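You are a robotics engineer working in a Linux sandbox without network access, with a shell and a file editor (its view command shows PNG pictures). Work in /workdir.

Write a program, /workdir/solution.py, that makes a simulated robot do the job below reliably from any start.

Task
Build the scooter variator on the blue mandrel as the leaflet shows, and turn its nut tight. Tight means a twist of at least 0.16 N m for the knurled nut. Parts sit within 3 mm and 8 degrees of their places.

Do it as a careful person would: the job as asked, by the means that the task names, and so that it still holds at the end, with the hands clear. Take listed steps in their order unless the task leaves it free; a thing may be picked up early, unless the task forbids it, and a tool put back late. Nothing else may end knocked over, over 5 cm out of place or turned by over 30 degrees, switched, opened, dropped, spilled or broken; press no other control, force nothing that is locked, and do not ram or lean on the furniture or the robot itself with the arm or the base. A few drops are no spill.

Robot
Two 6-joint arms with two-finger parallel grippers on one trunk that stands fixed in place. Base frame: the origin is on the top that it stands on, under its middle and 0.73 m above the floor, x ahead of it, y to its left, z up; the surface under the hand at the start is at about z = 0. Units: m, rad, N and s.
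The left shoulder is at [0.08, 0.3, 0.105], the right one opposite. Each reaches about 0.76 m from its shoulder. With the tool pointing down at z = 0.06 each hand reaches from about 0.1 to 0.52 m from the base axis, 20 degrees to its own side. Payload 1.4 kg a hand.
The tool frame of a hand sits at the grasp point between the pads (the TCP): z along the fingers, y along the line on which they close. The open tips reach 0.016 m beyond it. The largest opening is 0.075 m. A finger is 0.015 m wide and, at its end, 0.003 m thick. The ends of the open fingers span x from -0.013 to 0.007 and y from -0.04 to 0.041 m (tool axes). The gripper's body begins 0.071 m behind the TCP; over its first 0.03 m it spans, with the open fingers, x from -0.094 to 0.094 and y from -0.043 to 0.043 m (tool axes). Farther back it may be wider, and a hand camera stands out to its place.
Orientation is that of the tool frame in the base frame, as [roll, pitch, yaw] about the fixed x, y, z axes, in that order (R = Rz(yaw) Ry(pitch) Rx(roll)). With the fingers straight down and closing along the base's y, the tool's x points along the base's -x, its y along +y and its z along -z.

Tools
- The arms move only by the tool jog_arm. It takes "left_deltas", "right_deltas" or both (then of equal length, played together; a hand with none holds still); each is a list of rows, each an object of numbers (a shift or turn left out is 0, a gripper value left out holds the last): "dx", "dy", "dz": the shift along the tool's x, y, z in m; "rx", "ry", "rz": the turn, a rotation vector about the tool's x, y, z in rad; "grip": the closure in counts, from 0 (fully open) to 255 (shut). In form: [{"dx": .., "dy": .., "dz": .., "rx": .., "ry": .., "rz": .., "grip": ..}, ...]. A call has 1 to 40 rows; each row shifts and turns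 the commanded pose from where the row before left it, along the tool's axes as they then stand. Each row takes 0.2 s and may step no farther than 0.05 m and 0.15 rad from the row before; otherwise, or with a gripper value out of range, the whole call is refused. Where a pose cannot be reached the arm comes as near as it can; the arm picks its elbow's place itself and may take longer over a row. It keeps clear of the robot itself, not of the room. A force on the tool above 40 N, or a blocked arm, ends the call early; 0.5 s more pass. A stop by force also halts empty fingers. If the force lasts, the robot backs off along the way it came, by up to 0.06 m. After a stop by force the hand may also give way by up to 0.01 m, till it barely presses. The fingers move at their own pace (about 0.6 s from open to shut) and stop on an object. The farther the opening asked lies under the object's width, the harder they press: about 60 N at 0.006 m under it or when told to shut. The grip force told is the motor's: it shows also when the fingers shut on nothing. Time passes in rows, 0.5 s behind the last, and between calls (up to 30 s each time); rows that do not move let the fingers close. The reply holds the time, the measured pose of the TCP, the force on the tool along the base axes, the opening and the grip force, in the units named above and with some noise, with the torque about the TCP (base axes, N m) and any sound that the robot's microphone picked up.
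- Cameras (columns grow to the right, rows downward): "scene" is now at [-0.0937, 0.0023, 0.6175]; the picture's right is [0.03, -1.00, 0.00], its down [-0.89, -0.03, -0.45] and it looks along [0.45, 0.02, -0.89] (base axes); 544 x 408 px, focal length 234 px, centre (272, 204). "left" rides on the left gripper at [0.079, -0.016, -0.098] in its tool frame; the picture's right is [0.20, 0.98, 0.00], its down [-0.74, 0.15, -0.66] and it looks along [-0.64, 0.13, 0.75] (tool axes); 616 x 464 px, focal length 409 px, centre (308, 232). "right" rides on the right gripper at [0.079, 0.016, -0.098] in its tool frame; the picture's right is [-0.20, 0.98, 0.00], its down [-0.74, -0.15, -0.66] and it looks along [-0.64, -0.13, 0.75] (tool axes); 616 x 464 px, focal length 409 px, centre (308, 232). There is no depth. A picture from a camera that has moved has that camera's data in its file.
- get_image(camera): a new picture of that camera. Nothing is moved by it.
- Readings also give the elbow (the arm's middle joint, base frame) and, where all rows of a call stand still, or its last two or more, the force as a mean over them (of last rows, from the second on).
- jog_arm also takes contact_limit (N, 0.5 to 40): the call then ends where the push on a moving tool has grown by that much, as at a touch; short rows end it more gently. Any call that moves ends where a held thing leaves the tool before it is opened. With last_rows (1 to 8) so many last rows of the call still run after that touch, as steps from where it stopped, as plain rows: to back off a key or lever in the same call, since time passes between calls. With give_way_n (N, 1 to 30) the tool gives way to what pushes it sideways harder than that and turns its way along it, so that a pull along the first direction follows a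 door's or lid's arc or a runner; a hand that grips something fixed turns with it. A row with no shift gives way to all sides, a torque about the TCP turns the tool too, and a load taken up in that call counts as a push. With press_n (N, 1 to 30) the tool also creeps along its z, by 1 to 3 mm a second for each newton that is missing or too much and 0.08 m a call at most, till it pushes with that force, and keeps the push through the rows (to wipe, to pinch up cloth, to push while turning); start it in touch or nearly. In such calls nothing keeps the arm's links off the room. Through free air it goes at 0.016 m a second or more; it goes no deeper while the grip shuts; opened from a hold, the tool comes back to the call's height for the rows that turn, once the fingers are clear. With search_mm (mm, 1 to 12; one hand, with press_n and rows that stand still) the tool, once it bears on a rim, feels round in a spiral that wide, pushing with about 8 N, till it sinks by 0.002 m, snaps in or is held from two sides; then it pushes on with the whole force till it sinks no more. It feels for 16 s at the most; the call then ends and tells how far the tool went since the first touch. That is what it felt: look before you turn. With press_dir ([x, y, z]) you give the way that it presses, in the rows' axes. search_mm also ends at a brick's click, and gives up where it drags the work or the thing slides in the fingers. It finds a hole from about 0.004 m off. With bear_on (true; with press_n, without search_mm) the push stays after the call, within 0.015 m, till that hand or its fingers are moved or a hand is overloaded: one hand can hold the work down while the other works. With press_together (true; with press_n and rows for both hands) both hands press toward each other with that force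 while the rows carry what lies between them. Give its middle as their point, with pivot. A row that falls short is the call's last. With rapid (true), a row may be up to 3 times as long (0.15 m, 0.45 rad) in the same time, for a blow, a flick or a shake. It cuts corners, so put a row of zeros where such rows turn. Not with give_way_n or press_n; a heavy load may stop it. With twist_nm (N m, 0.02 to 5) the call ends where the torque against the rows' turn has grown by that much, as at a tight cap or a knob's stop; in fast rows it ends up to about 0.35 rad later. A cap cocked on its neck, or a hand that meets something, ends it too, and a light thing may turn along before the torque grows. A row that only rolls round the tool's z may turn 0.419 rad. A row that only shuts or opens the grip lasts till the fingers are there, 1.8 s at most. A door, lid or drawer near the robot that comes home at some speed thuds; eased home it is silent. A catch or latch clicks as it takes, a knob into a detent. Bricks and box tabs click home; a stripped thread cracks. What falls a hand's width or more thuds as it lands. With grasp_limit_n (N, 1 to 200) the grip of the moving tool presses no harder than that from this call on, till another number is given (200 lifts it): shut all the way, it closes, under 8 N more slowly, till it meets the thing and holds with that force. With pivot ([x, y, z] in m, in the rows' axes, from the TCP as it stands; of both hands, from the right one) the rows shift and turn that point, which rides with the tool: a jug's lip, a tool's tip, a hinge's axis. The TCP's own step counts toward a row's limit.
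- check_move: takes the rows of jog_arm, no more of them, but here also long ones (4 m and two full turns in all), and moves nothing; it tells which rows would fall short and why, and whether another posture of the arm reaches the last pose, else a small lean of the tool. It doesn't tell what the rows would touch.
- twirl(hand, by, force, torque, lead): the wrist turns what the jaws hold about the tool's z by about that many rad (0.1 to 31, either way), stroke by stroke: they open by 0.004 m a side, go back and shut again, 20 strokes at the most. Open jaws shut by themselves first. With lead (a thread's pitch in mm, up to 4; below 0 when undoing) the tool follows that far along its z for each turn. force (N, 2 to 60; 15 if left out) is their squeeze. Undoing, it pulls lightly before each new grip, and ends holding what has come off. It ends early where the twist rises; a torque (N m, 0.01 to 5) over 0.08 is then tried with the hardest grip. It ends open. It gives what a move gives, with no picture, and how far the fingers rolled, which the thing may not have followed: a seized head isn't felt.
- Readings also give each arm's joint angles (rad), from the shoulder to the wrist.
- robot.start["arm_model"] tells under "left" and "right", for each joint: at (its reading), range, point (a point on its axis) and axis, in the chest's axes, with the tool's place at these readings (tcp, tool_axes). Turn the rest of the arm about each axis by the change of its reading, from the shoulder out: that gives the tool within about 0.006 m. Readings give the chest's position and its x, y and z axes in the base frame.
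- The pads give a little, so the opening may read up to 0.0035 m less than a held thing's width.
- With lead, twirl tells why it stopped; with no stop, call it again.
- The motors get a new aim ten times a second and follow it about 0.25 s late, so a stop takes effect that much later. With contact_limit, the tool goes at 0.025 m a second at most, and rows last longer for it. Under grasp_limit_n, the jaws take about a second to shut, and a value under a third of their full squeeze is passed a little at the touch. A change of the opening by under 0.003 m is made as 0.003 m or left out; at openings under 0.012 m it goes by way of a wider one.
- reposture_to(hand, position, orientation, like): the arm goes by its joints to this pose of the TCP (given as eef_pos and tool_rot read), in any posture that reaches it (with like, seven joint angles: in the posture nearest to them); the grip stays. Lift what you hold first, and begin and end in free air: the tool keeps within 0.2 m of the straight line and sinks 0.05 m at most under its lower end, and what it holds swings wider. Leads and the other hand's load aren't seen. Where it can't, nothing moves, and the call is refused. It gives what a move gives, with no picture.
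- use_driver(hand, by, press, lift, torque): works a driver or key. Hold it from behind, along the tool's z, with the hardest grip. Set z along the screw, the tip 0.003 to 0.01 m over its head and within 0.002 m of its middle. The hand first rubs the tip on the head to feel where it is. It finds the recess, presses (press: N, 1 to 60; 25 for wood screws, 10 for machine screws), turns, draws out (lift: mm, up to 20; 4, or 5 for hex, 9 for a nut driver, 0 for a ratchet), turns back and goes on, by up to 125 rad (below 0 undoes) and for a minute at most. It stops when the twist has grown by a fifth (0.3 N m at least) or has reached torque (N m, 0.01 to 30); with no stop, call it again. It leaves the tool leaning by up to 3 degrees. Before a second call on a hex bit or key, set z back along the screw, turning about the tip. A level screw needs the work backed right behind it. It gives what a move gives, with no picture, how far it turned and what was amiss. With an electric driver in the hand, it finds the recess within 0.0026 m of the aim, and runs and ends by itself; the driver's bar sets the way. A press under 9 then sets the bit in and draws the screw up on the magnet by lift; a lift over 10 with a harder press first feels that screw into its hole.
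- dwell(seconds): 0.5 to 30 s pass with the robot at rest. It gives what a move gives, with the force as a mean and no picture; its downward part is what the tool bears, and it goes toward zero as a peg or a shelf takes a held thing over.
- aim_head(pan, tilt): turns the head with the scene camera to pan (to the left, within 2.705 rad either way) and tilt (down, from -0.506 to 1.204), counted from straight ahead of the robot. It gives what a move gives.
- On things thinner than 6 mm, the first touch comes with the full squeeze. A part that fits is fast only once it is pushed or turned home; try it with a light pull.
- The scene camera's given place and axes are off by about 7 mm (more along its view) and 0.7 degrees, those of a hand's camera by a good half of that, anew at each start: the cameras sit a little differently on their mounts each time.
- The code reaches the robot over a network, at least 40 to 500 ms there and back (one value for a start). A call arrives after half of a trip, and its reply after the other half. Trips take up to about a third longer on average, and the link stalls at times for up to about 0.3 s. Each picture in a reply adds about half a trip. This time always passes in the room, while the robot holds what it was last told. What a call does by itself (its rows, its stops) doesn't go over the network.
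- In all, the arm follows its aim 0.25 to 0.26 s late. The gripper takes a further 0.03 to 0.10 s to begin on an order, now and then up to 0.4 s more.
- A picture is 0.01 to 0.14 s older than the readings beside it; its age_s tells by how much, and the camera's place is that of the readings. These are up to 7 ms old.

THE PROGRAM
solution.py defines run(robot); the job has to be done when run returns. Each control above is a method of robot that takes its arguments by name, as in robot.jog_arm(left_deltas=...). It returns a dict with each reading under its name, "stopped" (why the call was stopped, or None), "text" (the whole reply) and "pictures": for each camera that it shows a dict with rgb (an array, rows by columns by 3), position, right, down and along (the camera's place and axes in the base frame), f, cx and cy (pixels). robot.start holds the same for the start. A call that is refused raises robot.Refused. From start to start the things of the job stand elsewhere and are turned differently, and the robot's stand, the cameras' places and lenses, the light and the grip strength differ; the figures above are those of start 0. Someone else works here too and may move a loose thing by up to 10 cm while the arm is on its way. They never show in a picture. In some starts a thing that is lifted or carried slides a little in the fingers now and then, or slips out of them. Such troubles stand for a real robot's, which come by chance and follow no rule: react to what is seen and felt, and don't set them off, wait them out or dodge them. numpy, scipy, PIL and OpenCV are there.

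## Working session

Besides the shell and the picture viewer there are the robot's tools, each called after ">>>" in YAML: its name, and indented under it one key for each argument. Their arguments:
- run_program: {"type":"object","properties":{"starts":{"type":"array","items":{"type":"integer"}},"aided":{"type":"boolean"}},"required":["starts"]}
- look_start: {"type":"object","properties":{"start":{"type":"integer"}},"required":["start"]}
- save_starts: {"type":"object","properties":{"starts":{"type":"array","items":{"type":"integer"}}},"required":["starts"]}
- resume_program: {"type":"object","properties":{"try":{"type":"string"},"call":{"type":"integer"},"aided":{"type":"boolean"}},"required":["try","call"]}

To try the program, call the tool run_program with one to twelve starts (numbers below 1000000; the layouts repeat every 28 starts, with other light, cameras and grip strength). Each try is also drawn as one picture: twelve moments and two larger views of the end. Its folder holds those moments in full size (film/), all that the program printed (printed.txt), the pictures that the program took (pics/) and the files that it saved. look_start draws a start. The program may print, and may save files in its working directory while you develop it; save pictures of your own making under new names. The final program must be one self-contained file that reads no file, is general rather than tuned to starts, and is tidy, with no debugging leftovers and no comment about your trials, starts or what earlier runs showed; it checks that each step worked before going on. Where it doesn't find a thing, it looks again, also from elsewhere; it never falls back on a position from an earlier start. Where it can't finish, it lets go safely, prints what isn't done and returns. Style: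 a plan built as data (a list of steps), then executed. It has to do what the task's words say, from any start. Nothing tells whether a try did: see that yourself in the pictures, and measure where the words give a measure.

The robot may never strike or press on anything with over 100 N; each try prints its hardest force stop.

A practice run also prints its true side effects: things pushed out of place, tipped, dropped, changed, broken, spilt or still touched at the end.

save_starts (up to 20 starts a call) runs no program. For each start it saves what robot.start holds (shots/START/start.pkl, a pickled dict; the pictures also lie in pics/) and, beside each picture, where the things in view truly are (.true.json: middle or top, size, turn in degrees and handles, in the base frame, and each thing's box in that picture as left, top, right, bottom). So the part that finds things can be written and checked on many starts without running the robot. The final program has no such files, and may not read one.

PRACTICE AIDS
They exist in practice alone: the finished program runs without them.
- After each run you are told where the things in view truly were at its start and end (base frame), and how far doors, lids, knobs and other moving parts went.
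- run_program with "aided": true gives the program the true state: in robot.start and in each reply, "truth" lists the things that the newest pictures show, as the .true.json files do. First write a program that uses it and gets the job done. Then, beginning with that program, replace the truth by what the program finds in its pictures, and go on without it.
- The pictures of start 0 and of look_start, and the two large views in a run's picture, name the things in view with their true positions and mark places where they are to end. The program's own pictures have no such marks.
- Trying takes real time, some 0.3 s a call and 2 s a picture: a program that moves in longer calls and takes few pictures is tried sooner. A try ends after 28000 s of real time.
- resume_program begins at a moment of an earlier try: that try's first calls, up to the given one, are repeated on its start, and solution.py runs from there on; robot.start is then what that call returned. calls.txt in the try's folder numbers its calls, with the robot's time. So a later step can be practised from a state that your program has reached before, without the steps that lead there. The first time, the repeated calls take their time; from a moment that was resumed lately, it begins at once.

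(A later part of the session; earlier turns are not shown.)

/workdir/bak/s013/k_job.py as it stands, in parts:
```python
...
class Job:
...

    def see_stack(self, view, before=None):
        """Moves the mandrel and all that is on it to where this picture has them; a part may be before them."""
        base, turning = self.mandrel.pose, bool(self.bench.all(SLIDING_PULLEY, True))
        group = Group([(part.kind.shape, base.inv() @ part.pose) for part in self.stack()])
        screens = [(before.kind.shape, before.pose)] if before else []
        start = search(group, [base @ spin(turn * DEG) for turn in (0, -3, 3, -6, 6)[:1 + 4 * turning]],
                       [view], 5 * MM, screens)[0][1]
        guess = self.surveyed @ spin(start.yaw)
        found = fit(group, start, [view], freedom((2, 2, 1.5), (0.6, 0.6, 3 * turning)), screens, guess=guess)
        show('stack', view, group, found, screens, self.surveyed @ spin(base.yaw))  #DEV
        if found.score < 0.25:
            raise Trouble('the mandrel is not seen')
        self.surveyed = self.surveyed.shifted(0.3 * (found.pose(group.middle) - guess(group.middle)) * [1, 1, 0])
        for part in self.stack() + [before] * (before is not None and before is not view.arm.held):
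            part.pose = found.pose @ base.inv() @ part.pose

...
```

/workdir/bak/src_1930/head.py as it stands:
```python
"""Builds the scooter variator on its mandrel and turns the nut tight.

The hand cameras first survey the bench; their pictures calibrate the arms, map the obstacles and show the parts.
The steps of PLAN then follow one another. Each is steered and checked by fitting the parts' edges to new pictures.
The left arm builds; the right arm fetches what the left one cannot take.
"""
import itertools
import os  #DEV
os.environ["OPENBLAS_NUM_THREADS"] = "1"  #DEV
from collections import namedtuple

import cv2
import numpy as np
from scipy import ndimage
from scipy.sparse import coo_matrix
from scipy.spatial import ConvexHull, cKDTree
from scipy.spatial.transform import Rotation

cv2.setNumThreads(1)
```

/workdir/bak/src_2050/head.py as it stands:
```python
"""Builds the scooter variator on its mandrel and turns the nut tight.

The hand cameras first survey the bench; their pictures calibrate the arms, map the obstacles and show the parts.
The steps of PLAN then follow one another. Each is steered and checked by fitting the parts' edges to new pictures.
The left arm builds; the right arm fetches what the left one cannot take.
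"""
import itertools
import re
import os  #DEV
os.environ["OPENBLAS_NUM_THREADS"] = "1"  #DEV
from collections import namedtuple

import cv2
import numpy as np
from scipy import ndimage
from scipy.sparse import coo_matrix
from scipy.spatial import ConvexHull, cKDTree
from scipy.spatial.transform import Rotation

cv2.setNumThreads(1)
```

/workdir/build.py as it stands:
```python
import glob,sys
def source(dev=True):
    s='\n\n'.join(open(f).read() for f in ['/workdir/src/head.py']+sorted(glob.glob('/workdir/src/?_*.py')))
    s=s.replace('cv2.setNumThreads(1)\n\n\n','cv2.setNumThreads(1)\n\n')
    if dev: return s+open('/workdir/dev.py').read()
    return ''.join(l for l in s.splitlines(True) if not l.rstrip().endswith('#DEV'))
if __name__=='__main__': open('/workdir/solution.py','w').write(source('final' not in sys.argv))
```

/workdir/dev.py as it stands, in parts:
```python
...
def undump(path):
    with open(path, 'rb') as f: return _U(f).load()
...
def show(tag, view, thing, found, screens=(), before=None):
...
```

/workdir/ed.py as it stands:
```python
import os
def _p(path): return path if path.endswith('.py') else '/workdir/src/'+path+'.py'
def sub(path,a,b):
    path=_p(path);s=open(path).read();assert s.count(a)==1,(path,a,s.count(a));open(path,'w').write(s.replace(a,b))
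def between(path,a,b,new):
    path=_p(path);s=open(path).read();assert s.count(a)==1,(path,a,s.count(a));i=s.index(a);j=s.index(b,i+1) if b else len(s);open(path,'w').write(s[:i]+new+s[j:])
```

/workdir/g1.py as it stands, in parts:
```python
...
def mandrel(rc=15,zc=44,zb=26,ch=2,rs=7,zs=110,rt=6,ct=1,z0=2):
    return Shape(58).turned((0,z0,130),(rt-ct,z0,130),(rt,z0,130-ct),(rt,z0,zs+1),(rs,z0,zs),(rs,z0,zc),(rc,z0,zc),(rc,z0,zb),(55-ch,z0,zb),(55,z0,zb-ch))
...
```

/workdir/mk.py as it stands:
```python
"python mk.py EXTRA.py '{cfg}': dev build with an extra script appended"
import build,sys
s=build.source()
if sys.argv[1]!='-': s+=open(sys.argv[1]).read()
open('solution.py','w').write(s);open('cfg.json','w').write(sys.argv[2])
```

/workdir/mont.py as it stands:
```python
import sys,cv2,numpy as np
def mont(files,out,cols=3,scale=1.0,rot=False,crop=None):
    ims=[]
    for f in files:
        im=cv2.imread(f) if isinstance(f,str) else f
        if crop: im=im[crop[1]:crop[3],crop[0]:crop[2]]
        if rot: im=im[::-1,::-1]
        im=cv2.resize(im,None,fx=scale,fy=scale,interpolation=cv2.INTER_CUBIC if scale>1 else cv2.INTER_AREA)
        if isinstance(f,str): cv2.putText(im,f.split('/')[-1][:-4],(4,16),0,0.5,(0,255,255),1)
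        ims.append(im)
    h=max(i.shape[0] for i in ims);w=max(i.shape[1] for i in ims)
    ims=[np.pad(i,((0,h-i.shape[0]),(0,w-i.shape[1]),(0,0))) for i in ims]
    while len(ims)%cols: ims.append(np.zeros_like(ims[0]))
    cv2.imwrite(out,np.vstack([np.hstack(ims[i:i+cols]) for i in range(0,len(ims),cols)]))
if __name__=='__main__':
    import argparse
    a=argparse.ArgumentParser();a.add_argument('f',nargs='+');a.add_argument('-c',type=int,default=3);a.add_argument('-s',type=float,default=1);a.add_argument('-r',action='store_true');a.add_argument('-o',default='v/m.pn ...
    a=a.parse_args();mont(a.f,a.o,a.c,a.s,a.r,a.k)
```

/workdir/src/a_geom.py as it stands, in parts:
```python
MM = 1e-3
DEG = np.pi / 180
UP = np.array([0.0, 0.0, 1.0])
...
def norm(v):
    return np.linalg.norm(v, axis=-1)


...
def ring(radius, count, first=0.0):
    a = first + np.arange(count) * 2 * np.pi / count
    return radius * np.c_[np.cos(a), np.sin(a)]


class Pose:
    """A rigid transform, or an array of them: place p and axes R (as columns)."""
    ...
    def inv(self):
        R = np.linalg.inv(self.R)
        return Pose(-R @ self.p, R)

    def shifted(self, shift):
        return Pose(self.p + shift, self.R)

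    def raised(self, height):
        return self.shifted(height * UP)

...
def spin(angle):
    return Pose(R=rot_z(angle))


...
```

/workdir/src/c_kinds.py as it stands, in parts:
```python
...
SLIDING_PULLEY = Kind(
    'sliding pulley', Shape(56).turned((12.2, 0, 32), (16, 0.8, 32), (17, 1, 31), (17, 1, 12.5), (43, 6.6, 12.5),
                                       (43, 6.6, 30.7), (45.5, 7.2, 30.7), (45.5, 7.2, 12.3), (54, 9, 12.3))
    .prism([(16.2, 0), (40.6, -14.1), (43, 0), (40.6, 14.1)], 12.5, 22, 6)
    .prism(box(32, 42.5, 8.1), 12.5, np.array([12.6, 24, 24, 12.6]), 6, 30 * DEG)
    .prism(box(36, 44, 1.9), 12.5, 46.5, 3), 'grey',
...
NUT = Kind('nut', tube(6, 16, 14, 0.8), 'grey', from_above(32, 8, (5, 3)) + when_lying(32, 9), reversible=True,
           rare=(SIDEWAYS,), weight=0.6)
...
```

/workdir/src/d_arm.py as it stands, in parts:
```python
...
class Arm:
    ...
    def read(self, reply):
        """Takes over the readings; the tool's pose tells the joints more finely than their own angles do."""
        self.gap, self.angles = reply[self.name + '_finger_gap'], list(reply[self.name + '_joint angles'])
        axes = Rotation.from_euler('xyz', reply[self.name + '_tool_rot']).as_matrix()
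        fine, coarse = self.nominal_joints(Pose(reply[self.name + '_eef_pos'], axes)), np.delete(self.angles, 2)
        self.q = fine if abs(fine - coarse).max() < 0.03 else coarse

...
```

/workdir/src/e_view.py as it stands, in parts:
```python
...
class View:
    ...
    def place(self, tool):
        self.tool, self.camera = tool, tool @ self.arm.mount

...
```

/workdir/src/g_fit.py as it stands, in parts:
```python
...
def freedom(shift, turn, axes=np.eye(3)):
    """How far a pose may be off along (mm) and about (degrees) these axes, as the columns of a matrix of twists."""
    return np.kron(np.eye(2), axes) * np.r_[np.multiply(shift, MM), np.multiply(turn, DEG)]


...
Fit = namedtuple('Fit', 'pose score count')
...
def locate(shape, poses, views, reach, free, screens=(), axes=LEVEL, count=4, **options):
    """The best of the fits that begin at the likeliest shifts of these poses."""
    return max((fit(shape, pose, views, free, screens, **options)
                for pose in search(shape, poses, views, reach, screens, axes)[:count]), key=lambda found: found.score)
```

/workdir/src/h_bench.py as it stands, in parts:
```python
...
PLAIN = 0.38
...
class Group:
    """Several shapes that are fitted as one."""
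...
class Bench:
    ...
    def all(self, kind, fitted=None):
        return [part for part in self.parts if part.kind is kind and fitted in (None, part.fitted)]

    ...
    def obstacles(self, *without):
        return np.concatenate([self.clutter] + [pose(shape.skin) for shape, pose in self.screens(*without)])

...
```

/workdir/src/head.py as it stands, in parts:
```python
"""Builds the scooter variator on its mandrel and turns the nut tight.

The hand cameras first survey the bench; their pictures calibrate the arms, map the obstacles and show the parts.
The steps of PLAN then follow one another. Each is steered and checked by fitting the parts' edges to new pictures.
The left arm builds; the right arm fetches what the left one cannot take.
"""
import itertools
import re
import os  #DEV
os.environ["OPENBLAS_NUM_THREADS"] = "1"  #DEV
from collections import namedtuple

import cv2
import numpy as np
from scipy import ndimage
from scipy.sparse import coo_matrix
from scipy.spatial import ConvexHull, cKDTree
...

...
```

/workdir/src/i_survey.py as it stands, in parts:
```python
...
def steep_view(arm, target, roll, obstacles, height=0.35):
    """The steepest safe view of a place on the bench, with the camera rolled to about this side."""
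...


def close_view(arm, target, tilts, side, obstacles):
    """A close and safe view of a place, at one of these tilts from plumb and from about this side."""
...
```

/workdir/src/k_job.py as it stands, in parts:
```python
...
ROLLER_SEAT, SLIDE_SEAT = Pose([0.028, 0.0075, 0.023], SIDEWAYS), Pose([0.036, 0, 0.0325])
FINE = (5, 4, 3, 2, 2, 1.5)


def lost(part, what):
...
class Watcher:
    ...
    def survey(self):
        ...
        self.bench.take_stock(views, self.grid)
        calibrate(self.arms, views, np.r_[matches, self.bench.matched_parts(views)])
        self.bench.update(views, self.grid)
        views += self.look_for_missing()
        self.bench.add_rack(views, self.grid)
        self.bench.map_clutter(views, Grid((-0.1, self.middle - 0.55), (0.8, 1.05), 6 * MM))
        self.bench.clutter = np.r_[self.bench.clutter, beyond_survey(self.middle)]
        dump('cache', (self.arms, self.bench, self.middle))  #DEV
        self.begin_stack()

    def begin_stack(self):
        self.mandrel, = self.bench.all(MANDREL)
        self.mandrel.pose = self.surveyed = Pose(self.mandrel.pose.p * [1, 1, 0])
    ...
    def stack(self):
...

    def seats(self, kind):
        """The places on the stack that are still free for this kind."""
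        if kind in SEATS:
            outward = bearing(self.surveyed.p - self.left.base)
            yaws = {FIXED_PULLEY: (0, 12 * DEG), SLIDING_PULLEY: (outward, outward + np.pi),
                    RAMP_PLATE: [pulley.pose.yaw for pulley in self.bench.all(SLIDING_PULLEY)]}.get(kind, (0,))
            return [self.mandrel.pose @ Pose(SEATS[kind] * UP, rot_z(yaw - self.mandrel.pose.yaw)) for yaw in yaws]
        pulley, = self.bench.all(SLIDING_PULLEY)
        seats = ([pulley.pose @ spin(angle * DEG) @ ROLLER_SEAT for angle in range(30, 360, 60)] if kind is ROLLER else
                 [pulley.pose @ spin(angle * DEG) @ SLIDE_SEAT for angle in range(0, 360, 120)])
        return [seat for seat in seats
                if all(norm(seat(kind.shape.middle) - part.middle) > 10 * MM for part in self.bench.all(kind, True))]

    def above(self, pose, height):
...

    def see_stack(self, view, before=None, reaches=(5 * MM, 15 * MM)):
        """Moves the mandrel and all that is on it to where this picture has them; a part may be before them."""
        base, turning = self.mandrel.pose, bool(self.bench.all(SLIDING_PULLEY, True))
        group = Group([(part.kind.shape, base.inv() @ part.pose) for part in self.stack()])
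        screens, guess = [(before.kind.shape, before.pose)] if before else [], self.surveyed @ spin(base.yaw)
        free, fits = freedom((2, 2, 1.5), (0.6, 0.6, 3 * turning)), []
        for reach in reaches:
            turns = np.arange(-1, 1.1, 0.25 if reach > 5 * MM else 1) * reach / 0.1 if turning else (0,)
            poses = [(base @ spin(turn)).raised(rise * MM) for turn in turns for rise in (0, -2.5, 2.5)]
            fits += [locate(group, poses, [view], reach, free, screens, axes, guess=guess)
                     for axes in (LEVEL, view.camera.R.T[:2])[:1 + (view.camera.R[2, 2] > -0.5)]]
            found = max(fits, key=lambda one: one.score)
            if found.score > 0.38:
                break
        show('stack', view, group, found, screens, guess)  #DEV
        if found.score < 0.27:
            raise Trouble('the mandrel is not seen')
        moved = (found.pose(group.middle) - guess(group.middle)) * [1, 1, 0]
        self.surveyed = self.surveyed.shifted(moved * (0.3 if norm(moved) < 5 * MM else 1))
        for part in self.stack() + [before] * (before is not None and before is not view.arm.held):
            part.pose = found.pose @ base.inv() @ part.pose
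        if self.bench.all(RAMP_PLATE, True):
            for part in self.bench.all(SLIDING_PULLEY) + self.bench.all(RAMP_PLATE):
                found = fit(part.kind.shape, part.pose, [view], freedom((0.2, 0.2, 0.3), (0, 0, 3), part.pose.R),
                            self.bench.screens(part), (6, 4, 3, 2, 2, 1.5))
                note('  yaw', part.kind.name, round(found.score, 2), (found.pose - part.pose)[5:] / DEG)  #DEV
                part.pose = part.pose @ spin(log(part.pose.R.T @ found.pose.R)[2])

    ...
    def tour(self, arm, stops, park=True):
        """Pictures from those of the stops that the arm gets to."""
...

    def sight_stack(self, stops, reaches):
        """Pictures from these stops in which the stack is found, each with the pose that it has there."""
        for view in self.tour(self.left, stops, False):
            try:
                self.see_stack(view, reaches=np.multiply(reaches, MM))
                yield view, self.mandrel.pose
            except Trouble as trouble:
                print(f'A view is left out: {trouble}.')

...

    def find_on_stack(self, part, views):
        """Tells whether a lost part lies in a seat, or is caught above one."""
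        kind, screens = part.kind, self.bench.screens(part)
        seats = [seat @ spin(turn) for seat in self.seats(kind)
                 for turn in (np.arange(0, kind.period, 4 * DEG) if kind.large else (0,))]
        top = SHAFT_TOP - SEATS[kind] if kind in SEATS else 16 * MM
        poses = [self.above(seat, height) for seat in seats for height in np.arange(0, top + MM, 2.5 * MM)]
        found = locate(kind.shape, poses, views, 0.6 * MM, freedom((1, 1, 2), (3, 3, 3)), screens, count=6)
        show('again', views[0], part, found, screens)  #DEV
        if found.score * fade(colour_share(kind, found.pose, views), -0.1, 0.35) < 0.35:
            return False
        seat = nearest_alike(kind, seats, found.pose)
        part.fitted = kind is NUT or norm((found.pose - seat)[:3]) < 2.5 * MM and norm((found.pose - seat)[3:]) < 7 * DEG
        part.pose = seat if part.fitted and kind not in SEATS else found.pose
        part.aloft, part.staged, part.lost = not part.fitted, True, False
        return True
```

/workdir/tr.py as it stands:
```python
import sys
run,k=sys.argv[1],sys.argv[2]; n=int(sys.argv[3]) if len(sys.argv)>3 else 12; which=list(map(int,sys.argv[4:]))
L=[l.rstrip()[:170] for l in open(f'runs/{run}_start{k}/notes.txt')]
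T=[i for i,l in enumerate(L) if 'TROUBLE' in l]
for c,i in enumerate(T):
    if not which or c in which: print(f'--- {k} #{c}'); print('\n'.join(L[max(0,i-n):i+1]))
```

```bash
cd /workdir && cat src/h_bench.py src/e_view.py
```

```text
# ---------------------------------------------------------------- the bench

LYING = freedom((8, 8, 1), (0, 0, 15))
PLAIN = 0.38


def ring_mean(image, inner, outer):
    distance = norm(np.dstack(np.indices((2 * int(outer) + 1,) * 2)) - int(outer))
    kernel = np.float32((distance >= inner) & (distance <= outer))
    return cv2.filter2D(image, -1, kernel / kernel.sum())


def colour_spots(kind, views, grid):
    """Places where a patch of the kind's size and colour has bare bench round it, the plainest first."""
    height = kind.heights[0] + min(0.8 * kind.shape.height, 25 * MM)
    sums = np.zeros((3, *grid.shape), np.float32)
    for view in views:
        weight = (1 + ((grid.xy - view.camera.p[:2]) ** 2).sum(-1) / (view.camera.p[2] - height) ** 2) ** -3
        clear = np.float32(view.clear_pixels())
        for total, image in zip(sums, (*view.colours(kind.colour, 'bench'), 1)):
            total += weight * view.from_above(clear * image, grid, height)
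    (colour, bare), radius = sums[:2] / (sums[2] + 0.02), kind.shape.radius / grid.cell
    around = 1.2 * radius + 2, 1.2 * radius + 7
    strength = (ring_mean(colour, 0, radius) - 0.5 * ring_mean(colour, *around)) * ring_mean(bare, *around)
    peaks = (strength > 0.06) & (strength == ndimage.maximum_filter(strength, int(1.2 * radius)))
    return grid.xy[peaks][np.argsort(-strength[peaks])]


def best_views(views, shape, pose, count):
    """The steepest and nearest of the views that show the shape."""
    worth = [view.shows(pose(shape.hull.corners)).mean() ** 2 * (view.camera.p - pose.p)[2]
             / norm(view.camera.p - pose.p) ** 2 for view in views]
    return [views[k] for k in np.argsort(worth)[::-1][:count] if worth[k] > 0.3 * max(worth)]


def colour_share(kind, pose, views):
    """How much of what is seen of the part's upper half has the kind's colour."""
    skin = kind.shape.skin[::len(kind.shape.skin) // 300 + 1]
    skin = skin[pose(skin)[:, 2] > pose.p[2] + 0.4 * min(kind.shape.height, 25 * MM) * pose.R[2, 2]]
    tints = [view.tint_at(pose(skin[~kind.shape.hides(skin, pose.inv()(view.camera.p))])) - view.bench_tint
             for view in views]
    return COLOURS[kind.colour](*np.concatenate(tints).T).sum() / (sum(map(len, tints)) + 5)


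class Group:
    """Several shapes that are fitted as one."""

    def __init__(self, members):
        self.members = members
        self.hull = Hull(*(pose(shape.hull.corners) / MM for shape, pose in members))
        self.radius, self.height = norm(self.hull.corners[:, :2]).max(), self.hull.corners[:, 2].max()
        self.middle = 0.8 * self.height * UP

    def outline(self, eye):
        edges = []
        for shape, pose in self.members:
            points, tangents = shape.outline(pose.inv()(eye))
            seen = np.ones(len(points), bool)
            for other, place in self.members:
                if place is not pose:
                    seen[seen] = ~other.hides(place.inv()(pose(points[seen])), place.inv()(eye))
            edges.append((pose(points[seen]), tangents[seen] @ pose.R.T))
        return map(np.concatenate, zip(*edges))


class Bench:
    """What is known of the bench: the parts and their rests, and points on whatever else stands there."""

    def __init__(self):
        self.parts, self.clutter, self.ground = [], ROBOT_BODY, np.zeros((0, 2))

    def all(self, kind, fitted=None):
        return [part for part in self.parts if part.kind is kind and fitted in (None, part.fitted)]

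    def screens(self, *without):
        return [(part.kind.shape, part.pose) for part in self.parts if part not in without and not part.lost]

    def obstacles(self, *without):
        return np.concatenate([self.clutter] + [pose(shape.skin) for shape, pose in self.screens(*without)])

    def examine(self, kind, xy, views, attitudes, reach, ignored=None):
        """Fits a part of this kind near the place; the score tells how well edges and colour agree, in several views."""
        stances = kind.stances(attitudes, xy, kind.heights)
        views, screens = best_views(views, kind.shape, stances[0], 5), self.screens(ignored)
        if not views:
            return Fit(stances[0], 0.0, 0)
        rough = search(kind.shape, stances, views[:3], reach, screens)
        fits = [fit(kind.shape, pose, views, LYING, screens) for pose in rough[:3]]
        best = max(fits, key=lambda found: found.score)
        witnesses = best.count / max(1, *(len(visible_edges(kind.shape, best.pose, view, screens)[0]) for view in views))
        colour = colour_share(kind, best.pose, views)
        return best._replace(score=best.score * fade(colour, -0.1, 0.35) * fade(witnesses, 0.7, 1.4))

    def is_vacant(self, kind, pose, ignored=None):
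        return all(norm((pose(kind.shape.middle) - part.middle)[:2]) > 0.7 * (kind.shape.radius + part.kind.shape.radius)
                   for part in self.parts if part is not ignored and part.kind in KIT and kind in KIT)

    def find(self, kind, views, grid, count, attitudes, ignored=None):
        """Fits of the kind on the grid, apart from the parts that are known; the search ends at so many plain ones."""
        spots = [xy for xy in colour_spots(kind, views, grid)
                 if self.is_vacant(kind, kind.resting(attitudes[0], xy), ignored)]
        fits = []
        for xy in spots[:count + 11]:
            fits.append(self.examine(kind, xy, views, attitudes, 4 * MM + kind.shape.radius / 3.5, ignored))
            if len({tuple((found.pose.p / 0.02).round()) for found in fits if found.score > PLAIN}) >= count:
                break
        return [found for found in fits if self.is_vacant(kind, found.pose, ignored)]

    def missing(self):
        return {kind: count - len(self.all(kind)) for kind, count in KIT.items() if count > len(self.all(kind))}

    def take_stock(self, views, grid, rare=False):
        """Adds the missing parts that the views show, the large ones first."""
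        for large in (True, False) if views else ():
            fits = [(found, kind) for kind, count in self.missing().items() if kind.large == large
                    for found in self.find(kind, views, grid, count, kind.usual + kind.rare * rare)]
            for found, kind in sorted(fits, key=lambda pair: -pair[0].score * (pair[0].count if large else 1) ** 0.5):
                note('stock', kind.name, found.pose.p * 1e3, round(found.score, 2), kind in self.missing() and self.is_vacant(kind, found.pose)) if found.score > .25 else 0  #DEV
                if found.score > PLAIN and kind in self.missing() and self.is_vacant(kind, found.pose):
                    self.parts.append(Part(kind, found.pose))

    def matched_parts(self, views):
        """Matches for the calibration: the rays to the parts' middles, whose heights are known."""
        rows = []
        for part in self.parts:
            shape, screens, rays = part.kind.shape, self.screens(part), []
            pose = part.kind.resting(part.pose.R, part.middle[:2], part.support())
            for view in best_views(views, shape, pose, 9):
                found = locate(shape, [pose], [view], 8 * MM, freedom((8, 8, 0), (0, 0, 5)), screens, count=2)
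                if found.score > 0.45 and view.shows(pose(shape.points)).mean() > 0.7:
                    rays.append((views.index(view), unit(view.camera.inv()(found.pose(shape.middle)))))
            rows += [[i, j, *a, *b, 3, pose(shape.middle)[2]] for (i, a), (j, b) in itertools.combinations(rays, 2)]
        return np.reshape(rows, (-1, 10))

    def review(self, views):
        """Fits anew the loose parts that the views show plainly, and strikes off those that are no longer there."""
        for part in [part for part in self.parts if part.kind in KIT and not part.fitted and not part.aloft]:
            shape, screens = part.kind.shape, self.screens(part)
            plain = [view for view in views if norm(view.camera.p - part.middle) < 0.5 and view.shows(part.pose(shape.points)).mean() > 0.8
                     and not screens_before(shape, part.pose, view, screens)]
            if len(plain) > 1:
                attitudes = part.kind.usual + part.kind.rare * (not part.is_usual())
                found = self.examine(part.kind, part.middle[:2], views, attitudes, 5 * MM, part)
                note('review', part.kind.name, round(found.score, 2), (found.pose(shape.middle) - part.middle) * 1e3)  #DEV
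                if found.score > PLAIN:
                    part.pose = found.pose
                elif found.score < 0.3:
                    self.parts.remove(part)

    def add_rack(self, views, grid):
        racks = [found for found in self.find(RACK, views, grid, 1, RACK.usual) if found.score > 0.3]
        self.parts += [Part(RACK, found.pose) for found in racks[-1:]]

    def add_rests(self, views):
        """Puts a rest under each part that lies on one."""
        for kind, rest in ((FIXED_PULLEY, PULLEY_REST), (SHIM, SHIM_REST)):
            for part in self.all(kind, False):
                stances = rest.stances(rest.usual, part.middle[:2], [0])
                known = any(norm(other.pose.p - stances[0].p) < 12 * MM for other in self.all(rest))
                if part.support() > 0 and not part.aloft and not known and (seen := best_views(views, rest.shape, stances[0], 4)):
                    found = locate(rest.shape, stances, seen, 0.6 * MM, freedom((0.3, 0.3, 0), (0, 0, 8)), self.screens())
                    self.parts = [other for other in self.parts if other.kind is not rest] + [Part(rest, found.pose)]

    def update(self, views, grid):
        self.review(views)
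        self.take_stock(views, grid, rare=True)
        self.add_rests(views)

    def map_clutter(self, views, grid):
        """Finds what else stands there: it is the space through which no view shows the bare bench or a known part."""
        levels = np.arange(5 * MM, 0.3, 7 * MM)
        free, ground = np.zeros((len(levels), *grid.shape), bool), np.zeros(grid.shape, np.uint8)
        for view in views:
            bare = np.uint8(view.colours('bench')[0] > 0.4)
            ground |= view.from_above(cv2.erode(bare, np.ones((15, 15))) * view.clear_pixels(), grid, 0.0) > 0
            for shape, pose in self.screens():
                corners = pose(shape.points + 4 * MM * unit(shape.points - shape.middle))
                if view.camera.inv()(corners)[:, 2].min() > 0.05:
                    cv2.fillConvexPoly(bare, cv2.convexHull(view.project(corners).astype(np.int32)), 1)
            bare = cv2.morphologyEx(bare, cv2.MORPH_CLOSE, np.ones((5, 5))) * view.clear_pixels()
            _, labels, sizes, _ = cv2.connectedComponentsWithStats(bare)
            bare = bare * np.float32(sizes[labels, -1] > 6000)
            for level, height in zip(free, levels):
                level |= view.from_above(bare, grid, height) * (height < view.camera.p[2] - 0.03) > 0.9
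        for part in self.parts:
            ground |= norm(grid.xy - part.middle[:2]) < (part.kind.shape.radius + 15 * MM) * (part.kind in KIT)
        to_bare = ndimage.distance_transform_edt(~free[0]) * grid.cell
        self.ground = grid.xy[cv2.erode(cv2.morphologyEx(ground, cv2.MORPH_CLOSE, np.ones((9, 9))), np.ones((15, 15))) > 0]
        ground = cv2.erode(cv2.fillConvexPoly(ground, cv2.convexHull(cv2.findNonZero(ground)), 1), np.ones((7, 7)))
        solid = np.cumprod(~free, 0) & (levels[:, None, None] < 0.07 + 2.7 * to_bare)
        solid &= (ground | (grid.xy[..., 0] > 0.48)) & (grid.xy[..., 0] > 0.11)
        level, i, j = np.nonzero(solid & ~ndimage.binary_erosion(solid, border_value=1))
        self.clutter = np.r_[ROBOT_BODY, np.c_[grid.xy[i, j], levels[level] + 3 * MM]]
# ---------------------------------------------------------------- pictures

FAINT_EDGE = 0.03 ** 2


def camera_pose(picture):
    axes = np.c_[picture['right'], picture['down'], picture['along']]
    return Pose(picture['position'], Rotation.from_matrix(axes).as_matrix())


def fade(x, none, full):
    return np.clip((x - none) / (full - none), 0, 1)


def tint(rgb):
    """Red over green, green over blue, and the brightness; all as logarithms."""
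    return cv2.transform(cv2.log(np.float32(rgb) + 6), np.array([[1, -1, 0], [0, 1, -1], [1 / 3] * 3]))


COLOURS = dict(
    bench=lambda red, yellow, light: (fade(abs(red - 0.25 * yellow), 0.11, 0.06) * fade(abs(yellow - 0.08), 0.26, 0.17)
                                      * fade(abs(light + 0.15), 0.95, 0.75)),
    grey=lambda red, yellow, light: fade(red, -0.08, -0.16) * fade(abs(yellow + 0.19), 0.26, 0.16),
    white=lambda red, yellow, light: fade(red, -0.05, -0.12) * fade(abs(yellow + 0.1), 0.25, 0.15) * fade(light, 0, 0.4),
    gold=lambda red, yellow, light: fade(yellow - 1.3 * red, 0.2, 0.33) * fade(red, 0.3, 0.2),
    wood=lambda red, yellow, light: fade(abs(red - 0.25 * yellow), 0.11, 0.06) * fade(light + 2 * yellow, 0.2, 0.45),
    orange=lambda red, yellow, light: fade(red, 0.18, 0.35),
    blue=lambda red, yellow, light: fade(yellow + red, -0.65, -0.9))


class View:
    """A picture with the true pose of its camera; a hand's picture also knows the arm's readings."""

    def __init__(self, picture, arm=None):
        self.rgb, self.f = np.asarray(picture['rgb'], np.uint8), picture['f']
        self.centre = np.array([picture['cx'], picture['cy']]) - 0.5
        self.size = np.array(self.rgb.shape[1::-1])
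        self.camera, self.arm = camera_pose(picture), arm
        self.bench_tint = arm and arm.bench_tint
        if arm:
            self.q, self.gap = arm.q, arm.gap
            self.place(arm.pose(self.q))

    def place(self, tool):
        self.tool, self.camera = tool, tool @ self.arm.mount

    def project(self, points):
        local = (points - self.camera.p) @ self.camera.R
        return self.f * local[..., :2] / np.maximum(local[..., 2:], 0.01) + self.centre

    def rays(self, pixels):
        """Unit rays through these pixels, in the camera's axes."""
        return unit(np.c_[(pixels - self.centre) / self.f, np.ones(len(pixels))])

    def fingers(self):
        """The hulls of the fingers with their poses; one finger is the mirror image of the other."""
        return [(hull, self.tool @ Pose([0, side * self.gap / 2, 0], np.diag([1, side, 1])))
                for side in (1, -1) for hull in (FINGER_TIP, FINGER)] if self.arm else []

    def shows(self, points, margin=0.7 * MM):
        """Tells which points lie in the picture and are not behind the fingers."""
        pixels = self.project(points)
        seen = (pixels > 3).all(1) & (pixels < self.size * [1, 0.82 if self.arm else 1] - 4).all(1)
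        for hull, pose in self.fingers():
            seen &= ~hull.hides(pose.inv()(points), pose.inv()(self.camera.p), margin)
        return seen

    def clear_pixels(self):
        """A mask of the pixels that show nothing of the hand."""
        mask = np.ones(self.rgb.shape[:2], np.uint8)
        for hull, pose in self.fingers():
            cv2.fillConvexPoly(mask, cv2.convexHull(self.project(pose(hull.corners)).astype(np.int32)), 0)
            mask[int(0.84 * self.size[1]):] = 0
        return cv2.erode(mask, np.ones((21, 21)))

    def colours(self, *names):
        """How much each pixel has these colours, which are judged against the bench's."""
        channels = [channel - bench for channel, bench in zip(cv2.split(tint(cv2.blur(self.rgb, (3, 3)))), self.bench_tint)]
        return [COLOURS[name](*channels) for name in names]

    def tint_at(self, points):
        column, row = self.project(points[self.shows(points)]).round().astype(int).T
        return tint(self.rgb)[row, column]

    def from_above(self, image, grid, height):
        """The image as it falls on a level grid at this height."""
        to_camera = self.camera.R.T @ np.c_[[0, grid.cell, 0], [grid.cell, 0, 0], [*grid.corner, height] - self.camera.p]
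        to_pixels = np.array([[self.f, 0, self.centre[0]], [0, self.f, self.centre[1]], [0, 0, 1]]) @ to_camera
        warped = cv2.warpPerspective(image, to_pixels, grid.shape[::-1], flags=cv2.INTER_LINEAR | cv2.WARP_INVERSE_MAP)
        rows, columns = np.ogrid[:grid.shape[0], :grid.shape[1]]
        return warped * (to_camera[2, 0] * columns + to_camera[2, 2] > -to_camera[2, 1] * rows)


class Grid:
    """Level cells over a stretch of the bench."""

    def __init__(self, corner, size, cell):
        self.corner, self.cell, self.shape = np.array(corner), cell, tuple(int(s / cell) for s in size)
        self.xy = self.corner + cell * np.dstack(np.indices(self.shape))


class Edges:
    """The strength and the direction of the edges in a piece of a picture."""

    def __init__(self, view, points, margin):
        pixels = view.project(points)
        self.corner = np.clip(pixels.min(0) - margin, 0, view.size - 8).astype(int)
        far = np.clip(pixels.max(0) + margin, self.corner + 8, view.size).astype(int)
        piece = cv2.GaussianBlur(np.float32(view.rgb[self.corner[1]:far[1], self.corner[0]:far[0]]), (0, 0), 0.6)
        light = 8 * (cv2.GaussianBlur(piece.mean(-1), (0, 0), 3) + 40)
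        x, y = cv2.Sobel(piece, -1, 1, 0), cv2.Sobel(piece, -1, 0, 1)
        tensor = np.dstack([(x * x - y * y).sum(-1), 2 * (x * y).sum(-1), (x * x + y * y).sum(-1)])
        self.tensor = tensor / light[..., None] ** 2

    def sample(self, image, pixels, normals):
        """The part of the image's edges that runs across the normals, and its last channel."""
        x, y = normals.T[..., None]
        values = cv2.remap(image, np.float32(pixels - self.corner), None, cv2.INTER_LINEAR)
        return values[..., 0] * (x * x - y * y) + values[..., 1] * 2 * x * y, values[..., 2]

    def softened(self, blur):
        return cv2.GaussianBlur(self.tensor / (self.tensor[..., 2:] + 2 * FAINT_EDGE), (0, 0), blur)

    def nearest(self, pixels, normals, reach):
        """How far along its normal each pixel is from a fitting edge, and how good that edge is."""
        steps = np.arange(-reach - 0.5, reach + 0.6, 0.5)
        across, total = self.sample(self.tensor, pixels[:, None] + steps[:, None] * normals[:, None], normals)
        strength = np.sqrt(np.maximum(across + total, 0))
        before, here, after = (strength[:, :-2], strength[:, 1:-1], strength[:, 2:])
        quality = (here > before) * (here >= after) * np.maximum(across / (total + FAINT_EDGE), 0)[:, 1:-1] ** 2
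        quality = quality * np.exp(-(1.2 * steps[1:-1] / reach) ** 2)
        rows, best = np.arange(len(pixels)), quality.argmax(1)
        around = np.clip(best[:, None] + np.arange(-1, 4), 0, len(steps) - 1)
        peak = strength[rows[:, None], around]
        peak = np.maximum(peak - 0.6 * peak[:, 2:3], 0) + 1e-9
        return (peak * steps[around]).sum(1) / peak.sum(1), quality[rows, best]
```

```bash
cd /workdir && ls runs/020_start34/pics | sed -n '1,200p' | grep png | tr '\n' ' '; ls runs/020_start34/ov | grep jpg | head -12 | tr '\n' ' '; python mont.py runs/020_start34/ov/0162_stack.jpg runs/020_start34/ov/0169_stack.jpg runs/020_start34/ov/0181_stack.jpg runs/020_start34/ov/0200_stack.jpg -c 4 -s 0.8
```

```text
000_left.png 000_right.png 000_scene.png 004_left.png 015_right.png 021_scene.png 026_left.png 031_left.png 035_left.png 040_left.png 045_left.png 050_left.png 055_left.png 060_left.png 064_left.png 069_left.png 074_left.png 079_left.png 084_left.png 089_left.png 093_left.png 098_left.png 103_left.png 112_right.png 116_right.png 121_right.png 126_right.png 130_right.png 135_right.png 140_right.png 144_right.png 149_right.png 154_right.png 158_right.png 163_right.png 167_right.png 171_right.png 183_left.png 192_left.png 200_left.png 204_left.png 209_left.png 213_left.png 217_left.png 226_left.png 234_left.png 238_left.png 243_left.png 247_left.png 252_left.png 260_left.png 268_left.png 272_left.png 277_left.png 281_left.png 285_left.png 294_left.png 301_left.png 306_left.png 310_left.png 314_left.png 318_left.png 327_left.png 0154_part.jpg 0162_stack.jpg 0169_stack.jpg 0181_stack.jpg 0185_part.jpg 0193_stack.jpg 0200_stack.jpg 0212_stack.jpg 0216_part.jpg 0224_stack.jpg 0231_stack.jpg 0243_stack.jpg 
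```

View /workdir/v/m.png

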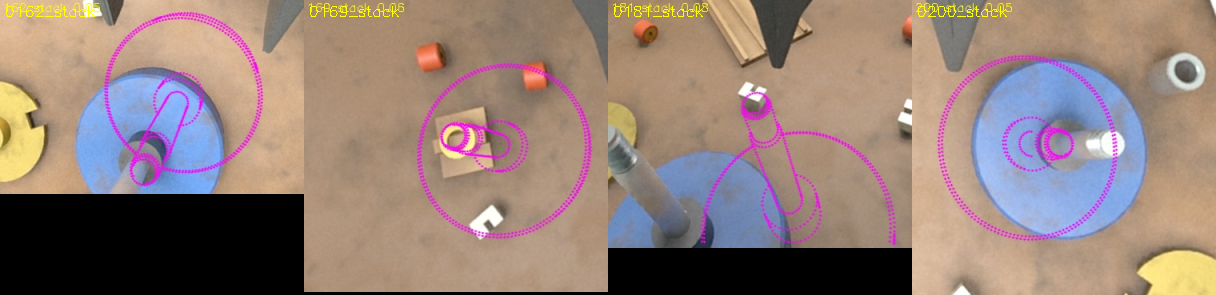

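```bash
cd /workdir && grep -n "check the rollers" -A32 runs/020_start35/notes.txt | grep -v truth | cut -c1-150; grep "stock mandrel\|review mandrel" runs/020_start38/notes.txt; grep -m3 " stack " runs/020_start38/notes.txt; python tr.py 020 36 14 0 | cut -c1-170
```

```text
387:[903 1098] ===== 13 check the rollers
388-[907 1101] stack  0.57 1940 [-0.1  0.3  0.6 -0.2  0.7 -0.1]
389-[919 1115] stack  0.52 1844 [-0.3 -1.6 -0.4 -0.3  0.9 -1.2]
390-[919 1115] stack  0.48 1698 [ 1.1 -0.1 -0.1 -0.2  1.   1. ]
391-[919 1115] stack  0.5 1678 [-0.9 -1.5 -0.1 -0.2  0.9 -0.2]
392-[919 1115] again roller 0.59 267 [  0.6  -0.9  -2.  104.3  36.4  -1.1]
396-[919 1115] again roller 0.62 373 [  0.3  -1.1  -2.7  19.5 108.2  -0.7]
399-[919 1115] again roller 0.62 373 [-45.5 -17.   -1.9 -35.7  96.8 -43.3]
402-[919 1115] again roller 0.62 373 [ -8.9  25.4  -2.7 109.9  39.5  82. ]
405-[919 1115] again roller 0.62 373 [-54.7   9.5  -1.9  17.6  97.8  -0.5]
408-[919 1115] again roller 0.62 373 [-36.4  30.7  -2.2  67.4  79.2  42.3]
411-[919 1115] TROUBLE the roller cannot be taken to its place
412-[926 1158] stack  0.5 1623 [-0.1  1.2  1.  -0.   0.8  0.6]
413-[938 1173] stack  0.5 1496 [ 0.  -1.  -0.4 -0.3  0.9 -0. ]
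414-[938 1173] stack  0.48 1413 [ 0.6  1.6  0.  -0.5  0.9 -0.1]
415-[938 1173] stack  0.46 1376 [ 0.2 -0.1 -0.1 -0.4  0.9 -0.1]
416-[938 1173] again roller 0.64 126 [  45.6   18.     2.1   -2.3    0.5 -120.7]
[148 178] stock mandrel [276.8 183.6  -1.9] 0.44 True
[148 178] stock mandrel [290.5 122.7  -1.2] 0.25 False
[161 224] stack  0.64 567 [ 0.5 -1.   0.8 -0.3  1.2  0. ]
[208 303] stack  0.69 318 [ 0.9 -0.3  1.6 -0.6  1.3  0. ]
[240 342] stack  0.62 251 [ 0.1  0.1  1.3  0.2  0.9 -0. ]
--- 36 #0
[648 1062] sink 26 [-0.3 -0.  -0.4  0.2  3.3 -1.7] [5.4, -4.4, 3.8]
[649 1064] sink 16 [ 0.6  0.1  0.3 -0.7 -1.5  1.4] [5.6, -4.4, 2.7]
[650 1066] sink 6 [-0.   0.1  1.1  0.7 -0.1 -0.6] [3.5, -2.2, 3.4]
[651 1068] sink 0 [-0.1  0.2  1.   0.7 -0.1 -0.6] [3.1, -2.9, 3.2]
[654 1071] stack  0.5 912 [ 0.7 -0.7 -0.7 -0.1  0.3  0.3]
[654 1071]   yaw sliding pulley 0.31 [0.3]
[654 1071]   yaw ramp plate 0.64 [-0.2]
[654 1071] seated ramp plate 0.65 337 [ 0.  -0.1 -0.2 -0.1 -0.  -0. ]
[654 1071]    truth [ 1.5 -1.5 -0.5] tilt 0 0.3 yaw -14.0 -103.9
[655 1074] ===== 15 true up the ramp plate
[655 1074] ramp askew -0.43606114862339707
[655 1074] ===== 16 put on slide 1 of 3
[658 1074] plan slide 95 0.39 0.0 [ 1.4  0.2  2.   0.8  1.4 -0.9] [ 0.8 -0.   1.9  1.1  1.6 -0. ]
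[664 1085] part slide 0.01 204 [-16.7 -11.7   7.1  -0.   -0.   -9.2]
[664 1085] TROUBLE the slide is not in its place
```

```bash
cd /workdir && cat > e3.py <<'EOF'
from ed import *
sub('k_job','''        self.begin_stack()

    def begin_stack''','''        self.begin_stack()
        self.find_stack()

    def begin_stack''')
sub('k_job','''    def seats(self, kind):''','''    def stack_shape(self):
        return Group([(part.kind.shape, self.mandrel.pose.inv() @ part.pose) for part in self.stack()])

    def move_stack(self, pose, *along):
        move = pose @ self.mandrel.pose.inv()
        for part in [*self.stack(), *along]:
            part.pose = move @ part.pose

    def seats(self, kind):''')
sub('k_job','''    def see_stack(self, view, before=None, reaches=(5 * MM, 15 * MM)):''','''    def see_stack(self, view, before=None):''')
sub('k_job','''        base, turning = self.mandrel.pose, bool(self.bench.all(SLIDING_PULLEY, True))
        group = Group([(part.kind.shape, base.inv() @ part.pose) for part in self.stack()])
''','''        base, group, turning = self.mandrel.pose, self.stack_shape(), bool(self.bench.all(SLIDING_PULLEY, True))
''')
sub('k_job','''        for reach in reaches:
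            turns = np.arange(-1, 1.1, 0.25 if reach > 5 * MM else 1) * reach / 0.1 if turning else (0,)
            poses = [(base @ spin(turn)).raised(rise * MM) for turn in turns for rise in (0, -2.5, 2.5)]
''','''        for reach, turns in ((5 * MM, (-3, 0, 3)), (15 * MM, range(-12, 13, 3))):
            poses = [(base @ spin(turn * DEG)).raised(rise * MM) for turn in (turns if turning else (0,))
                     for rise in (0, -2.5, 2.5)]
''')
sub('k_job','''        for part in self.stack() + [before] * (before is not None and before is not view.arm.held):
            part.pose = found.pose @ base.inv() @ part.pose
''','''        self.move_stack(found.pose, *[before] * (before is not None and before is not view.arm.held))
''')
between('k_job','    def sight_stack(','    def find_on_stack(','''    def search_stack(self, view):
        """Tells whether the picture shows the stack anywhere near its place, turned in any way, and moves it there."""
        group, found = self.stack_shape(), Fit(self.surveyed @ spin(self.mandrel.pose.yaw), 0.0, 0)
        places = [found.pose.shifted([*xy, 0]) for xy in itertools.product(np.linspace(-0.1, 0.1, 9), repeat=2)]
        found = locate(group, places, [view], 14 * MM, freedom((8, 8, 1), (0, 0, 0)))
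        if self.bench.all(SLIDING_PULLEY, True):
            turns = [found.pose @ spin(turn * DEG) for turn in range(-60, 60, 3)]
            found = locate(group, turns, [view], 2 * MM, freedom((2, 2, 1), (0, 0, 3)))
        show('search', view, group, found, (), self.mandrel.pose)  #DEV
        if found.score > PLAIN:
            self.move_stack(found.pose)
            self.surveyed = Pose(found.pose.p * [1, 1, 0])
        return found.score > PLAIN

    def find_stack(self):
        """Finds the stack from high above, also if it has been moved."""
        for shift, roll in zip([(0, 0), *ring(0.06, 3)], (0, 100, -100, 0)):
            stop = steep_view(self.left, self.surveyed.p + [*shift, 0], roll, self.bench.obstacles(), 0.42)
            if any(self.search_stack(view) for view in self.tour(self.left, [stop], False)):
                return
        print('The mandrel is not seen from above.')

    def stack_views(self):
        """Close pictures of the stack from three sides, which are made to agree on where it is."""
        self.find_stack()
        stops = [close_view(self.left, self.mandrel.pose(0.09 * UP), tilts, side + self.chance.uniform(-25, 25),
                            self.bench.obstacles())
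                 for tilts, side in (((35, 45, 25), -70), ((10, 20, 30), 0), ((35, 45, 25), 70))]
        sights = []
        for view in self.tour(self.left, stops, False):
            try:
                self.see_stack(view)
                sights.append((view, self.mandrel.pose))
            except Trouble as trouble:
                print(f'A view is left out: {trouble}.')
        for view, pose in sights:
            view.place(self.mandrel.pose @ pose.inv() @ view.tool)
        return [view for view, _ in sights]

''')
sub('k_job','''        seats = [seat @ spin(turn) for seat in self.seats(kind)
                 for turn in (np.arange(0, kind.period, 4 * DEG) if kind.large else (0,))]
''','''        taken = [other.middle for other in self.bench.all(kind) if other.aloft and not other.lost and other is not part]
        seats = [seat @ spin(turn) for seat in self.seats(kind)
                 if all(norm((seat(kind.shape.middle) - middle)[:2]) > 10 * MM for middle in taken)
                 for turn in (np.arange(0, kind.period, 4 * DEG) if kind.large else (0,))]
''')
sub('k_job','''        part.fitted = kind is NUT or norm((found.pose - seat)[:3]) < 2.5 * MM and norm((found.pose - seat)[3:]) < 7 * DEG
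''','''        off, askew = found.pose(kind.shape.middle) - seat(kind.shape.middle), norm((found.pose - seat)[3:])
        part.fitted = kind is NUT or max(norm(off[:2]), off[2]) < 2.8 * MM and askew < 8 * DEG
''')
EOF
python e3.py && python build.py && python chk.py; cat > u23.py <<'EOF'
exec(open('off.py').read())
import builtins
def note(*a): print(*a)
def test(run,job,pics):
    for p in pics:
        j=undump(f'runs/{run}/'+job); v=undump(f'runs/{run}/ov/{p}_stack.pkl')[0]; t=time.time()
        print(p,j.search_stack(v),j.surveyed.p*1e3,round(time.time()-t,1))
test('020_start34','job2_call150.pkl',['0169','0200','0231','0162'])
for f in sorted(glob.glob('runs/020_start3[5678]/job13_*'))+glob.glob('runs/020_start42/job13_*'):
    run=f.split('/')[1]; n=int(f.split('call')[1][:-4]); p=min(x.split('/')[-1][:4] for x in glob.glob(f'runs/{run}/ov/*_stack.pkl') if int(x.split('/')[-1][:4])>n)
    test(run,f.split('/')[-1],[p])
EOF
timeout 500 python u23.py
```

```text
unused local axes in grips
unused local step in stances
unused local behind in clearance
unused local high in clearance
unused local body in is_barred
unused local chance in detours
unused local channels in colours
unused local now in calibrate
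unused local cameras in calibrate
unused local middle in screens_before
unused local size in screens_before
unused local total in colour_spots
unused local screens in review
unused local x in bench_tint
unused local y in bench_tint
unused local pulley in seats
unused local free in see_stack
unused local reach in see_stack
unused local poses in see_stack
unused local taken in find_on_stack
unused local top in find_on_stack
unused local outward in staging_goals
unused local tilts in staging_goals
unused local views in recover
unused local press in wiggle_down
unused globals ['_LOG', 'all_round', 'fin_grip', 'glob', 'io']
attr? self CELL 180
attr? self CELL 180
attr? self CELL 254
attr? self CORNERS 994
attr? self CORNERS 994
attr? self CELL 262
attr? self CELL 238
unused defs ['persistent_id', 'persistent_load', 'reducer_override']
long lines [426, 1340, 1361, 1726, 2058, 2072, 2077, 2149, 2230, 2487]
search  0.39 615 [ 66.1 -16.6  -1.2   0.    0.    0. ]
0169 True [378.7   4.9  -0. ] 0.8
search  0.36 613 [ 66.3 -16.8  -1.7   0.    0.    0. ]
0200 False [312.6  21.5  -0. ] 0.8
search  0.35 615 [ 66.2 -16.8  -1.6   0.    0.    0. ]
0231 False [312.6  21.5  -0. ] 0.7
search  0.3 411 [ 60.8 -18.1  -0.2   0.    0.    0. ]
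0162 False [312.6  21.5  -0. ] 0.6
search  0.55 1907 [ 0.  -0.4  1.1 -0.2 -0.8 -0.1]
0907 True [341.1  46.    0. ] 7.5
search  0.6 1941 [ 0.4 -1.1 -0.3 -0.3 -0.1  0.4]
0598 True [277.5  91.4  -0. ] 7.9
search  0.56 1939 [ 0.6 -0.1  0.3  0.3 -1.   1.4]
0705 True [347.3 135.    0. ] 8.7
search  0.6 1856 [-1.  -1.1 -1.4 -0.2 -0.8  1.2]
0603 True [275.2 183.5   0. ] 8.2
search  0.59 2010 [ 0.4  1.2  0.6 -0.1 -1.2 -0.5]
0710 True [303.7 108.5   0. ] 7.5
```

```bash
cd /workdir && cat > e4.py <<'EOF'
from ed import *
between('k_job','    def search_stack(','    def find_stack(','''    def search_stack(self, view):
        """Tells whether the picture shows the stack anywhere near its place, turned in any way, and moves it there."""
        group, level = self.stack_shape(), self.surveyed @ spin(self.mandrel.pose.yaw)
        places = [level.shifted([*xy, 0]) for xy in itertools.product(np.linspace(-0.1, 0.1, 9), repeat=2)]
        rough = locate(group, places, [view], 14 * MM, freedom((8, 8, 1), (0, 0, 0))).pose
        turns = range(-60, 60, 3) if self.bench.all(SLIDING_PULLEY, True) else (0,)
        found = locate(group, [rough @ spin(turn * DEG) for turn in turns], [view], 3 * MM,
                       freedom((2, 2, 1.5), (0.6, 0.6, 3 * (len(turns) > 1))))
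        show('search', view, group, found, (), self.mandrel.pose)  #DEV
        if found.score < STACK_SEEN:
            return False
        self.move_stack(found.pose)
        self.surveyed = Pose(found.pose(group.middle) * [1, 1, 0])
        return True

''')
sub('k_job','if found.score < 0.27:','if found.score < STACK_SEEN:')
sub('k_job','FINE = (5, 4, 3, 2, 2, 1.5)\n','FINE = (5, 4, 3, 2, 2, 1.5)\nSTACK_SEEN = 0.27\n')
EOF
python e4.py && python build.py && timeout 500 python u23.py; for k in 36 37 38 42; do echo $k; grep -c "aim" runs/020_start$k/notes.txt;  awk '/=====/{print}' runs/020_start$k/notes.txt | awk '{gsub(/[\[\]]/,""); printf "%s:%s ", $4, $2}'; echo; done
```

```text
search  0.61 617 [ 65.5 -15.9  -0.6  -0.    0.2   0. ]
0169 True [378.1   5.6   0. ] 0.7
search  0.6 613 [ 65.3 -15.9  -0.3  -0.    0.2   0. ]
0200 True [378.    5.6   0. ] 0.7
search  0.61 617 [ 65.4 -15.9  -0.7   0.    0.2   0. ]
0231 True [378.    5.6   0. ] 0.7
search  0.7 402 [ 64.1 -17.2  -2.2  -0.2   0.2   0. ]
0162 True [376.7   4.3   0. ] 0.7
search  0.56 1929 [ 0.3 -0.2  1.6 -0.4 -0.1 -0.1]
0907 True [341.3  46.2   0. ] 7.6
search  0.6 1937 [ 0.6 -0.9 -0.3 -0.5  0.3  0.2]
0598 True [277.6  91.5   0. ] 7.6
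search  0.57 1942 [ 0.9  0.1  0.3 -0.1 -0.5  1.4]
0705 True [347.6 135.2   0. ] 7.6
search  0.61 1894 [-0.6 -1.1 -1.  -0.3  0.2  1.2]
0603 True [275.6 183.6   0. ] 7.5
search  0.61 2102 [ 0.8  1.2  0.3  0.2 -0.5  1.4]
0710 True [304.1 108.5   0. ] 7.3
36
47
0:0 1:207 2:207 3:346 4:417 5:470 6:470 7:528 8:576 9:644 10:710 11:768 12:873 13:983 14:1005 15:1074 16:1074 17:1191 18:1249 19:1294 20:1342 21:1456 
37
51
0:0 1:184 2:184 3:341 4:415 5:472 6:472 7:531 8:575 9:626 10:678 11:740 12:840 13:952 14:978 15:1029 16:1029 17:1075 18:1124 19:1172 20:1219 21:1310 
38
40
0:0 1:178 2:178 3:305 4:364 5:442 6:442 7:492 8:541 9:595 10:659 11:722 12:772 13:832 14:850 15:913 16:913 17:958 18:1022 19:1132 20:1187 21:1243 
42
45
0:0 1:190 2:190 3:318 4:374 5:443 6:443 7:491 8:541 9:599 10:659 11:712 12:768 13:935 14:959 15:1024 16:1024 17:1074 18:1125 19:1183 20:1223 21:1270 
```

```bash
cd /workdir && python mk.py - '{"views":1,"peek":1,"attempts":5}'
```

```text
(no output)
```

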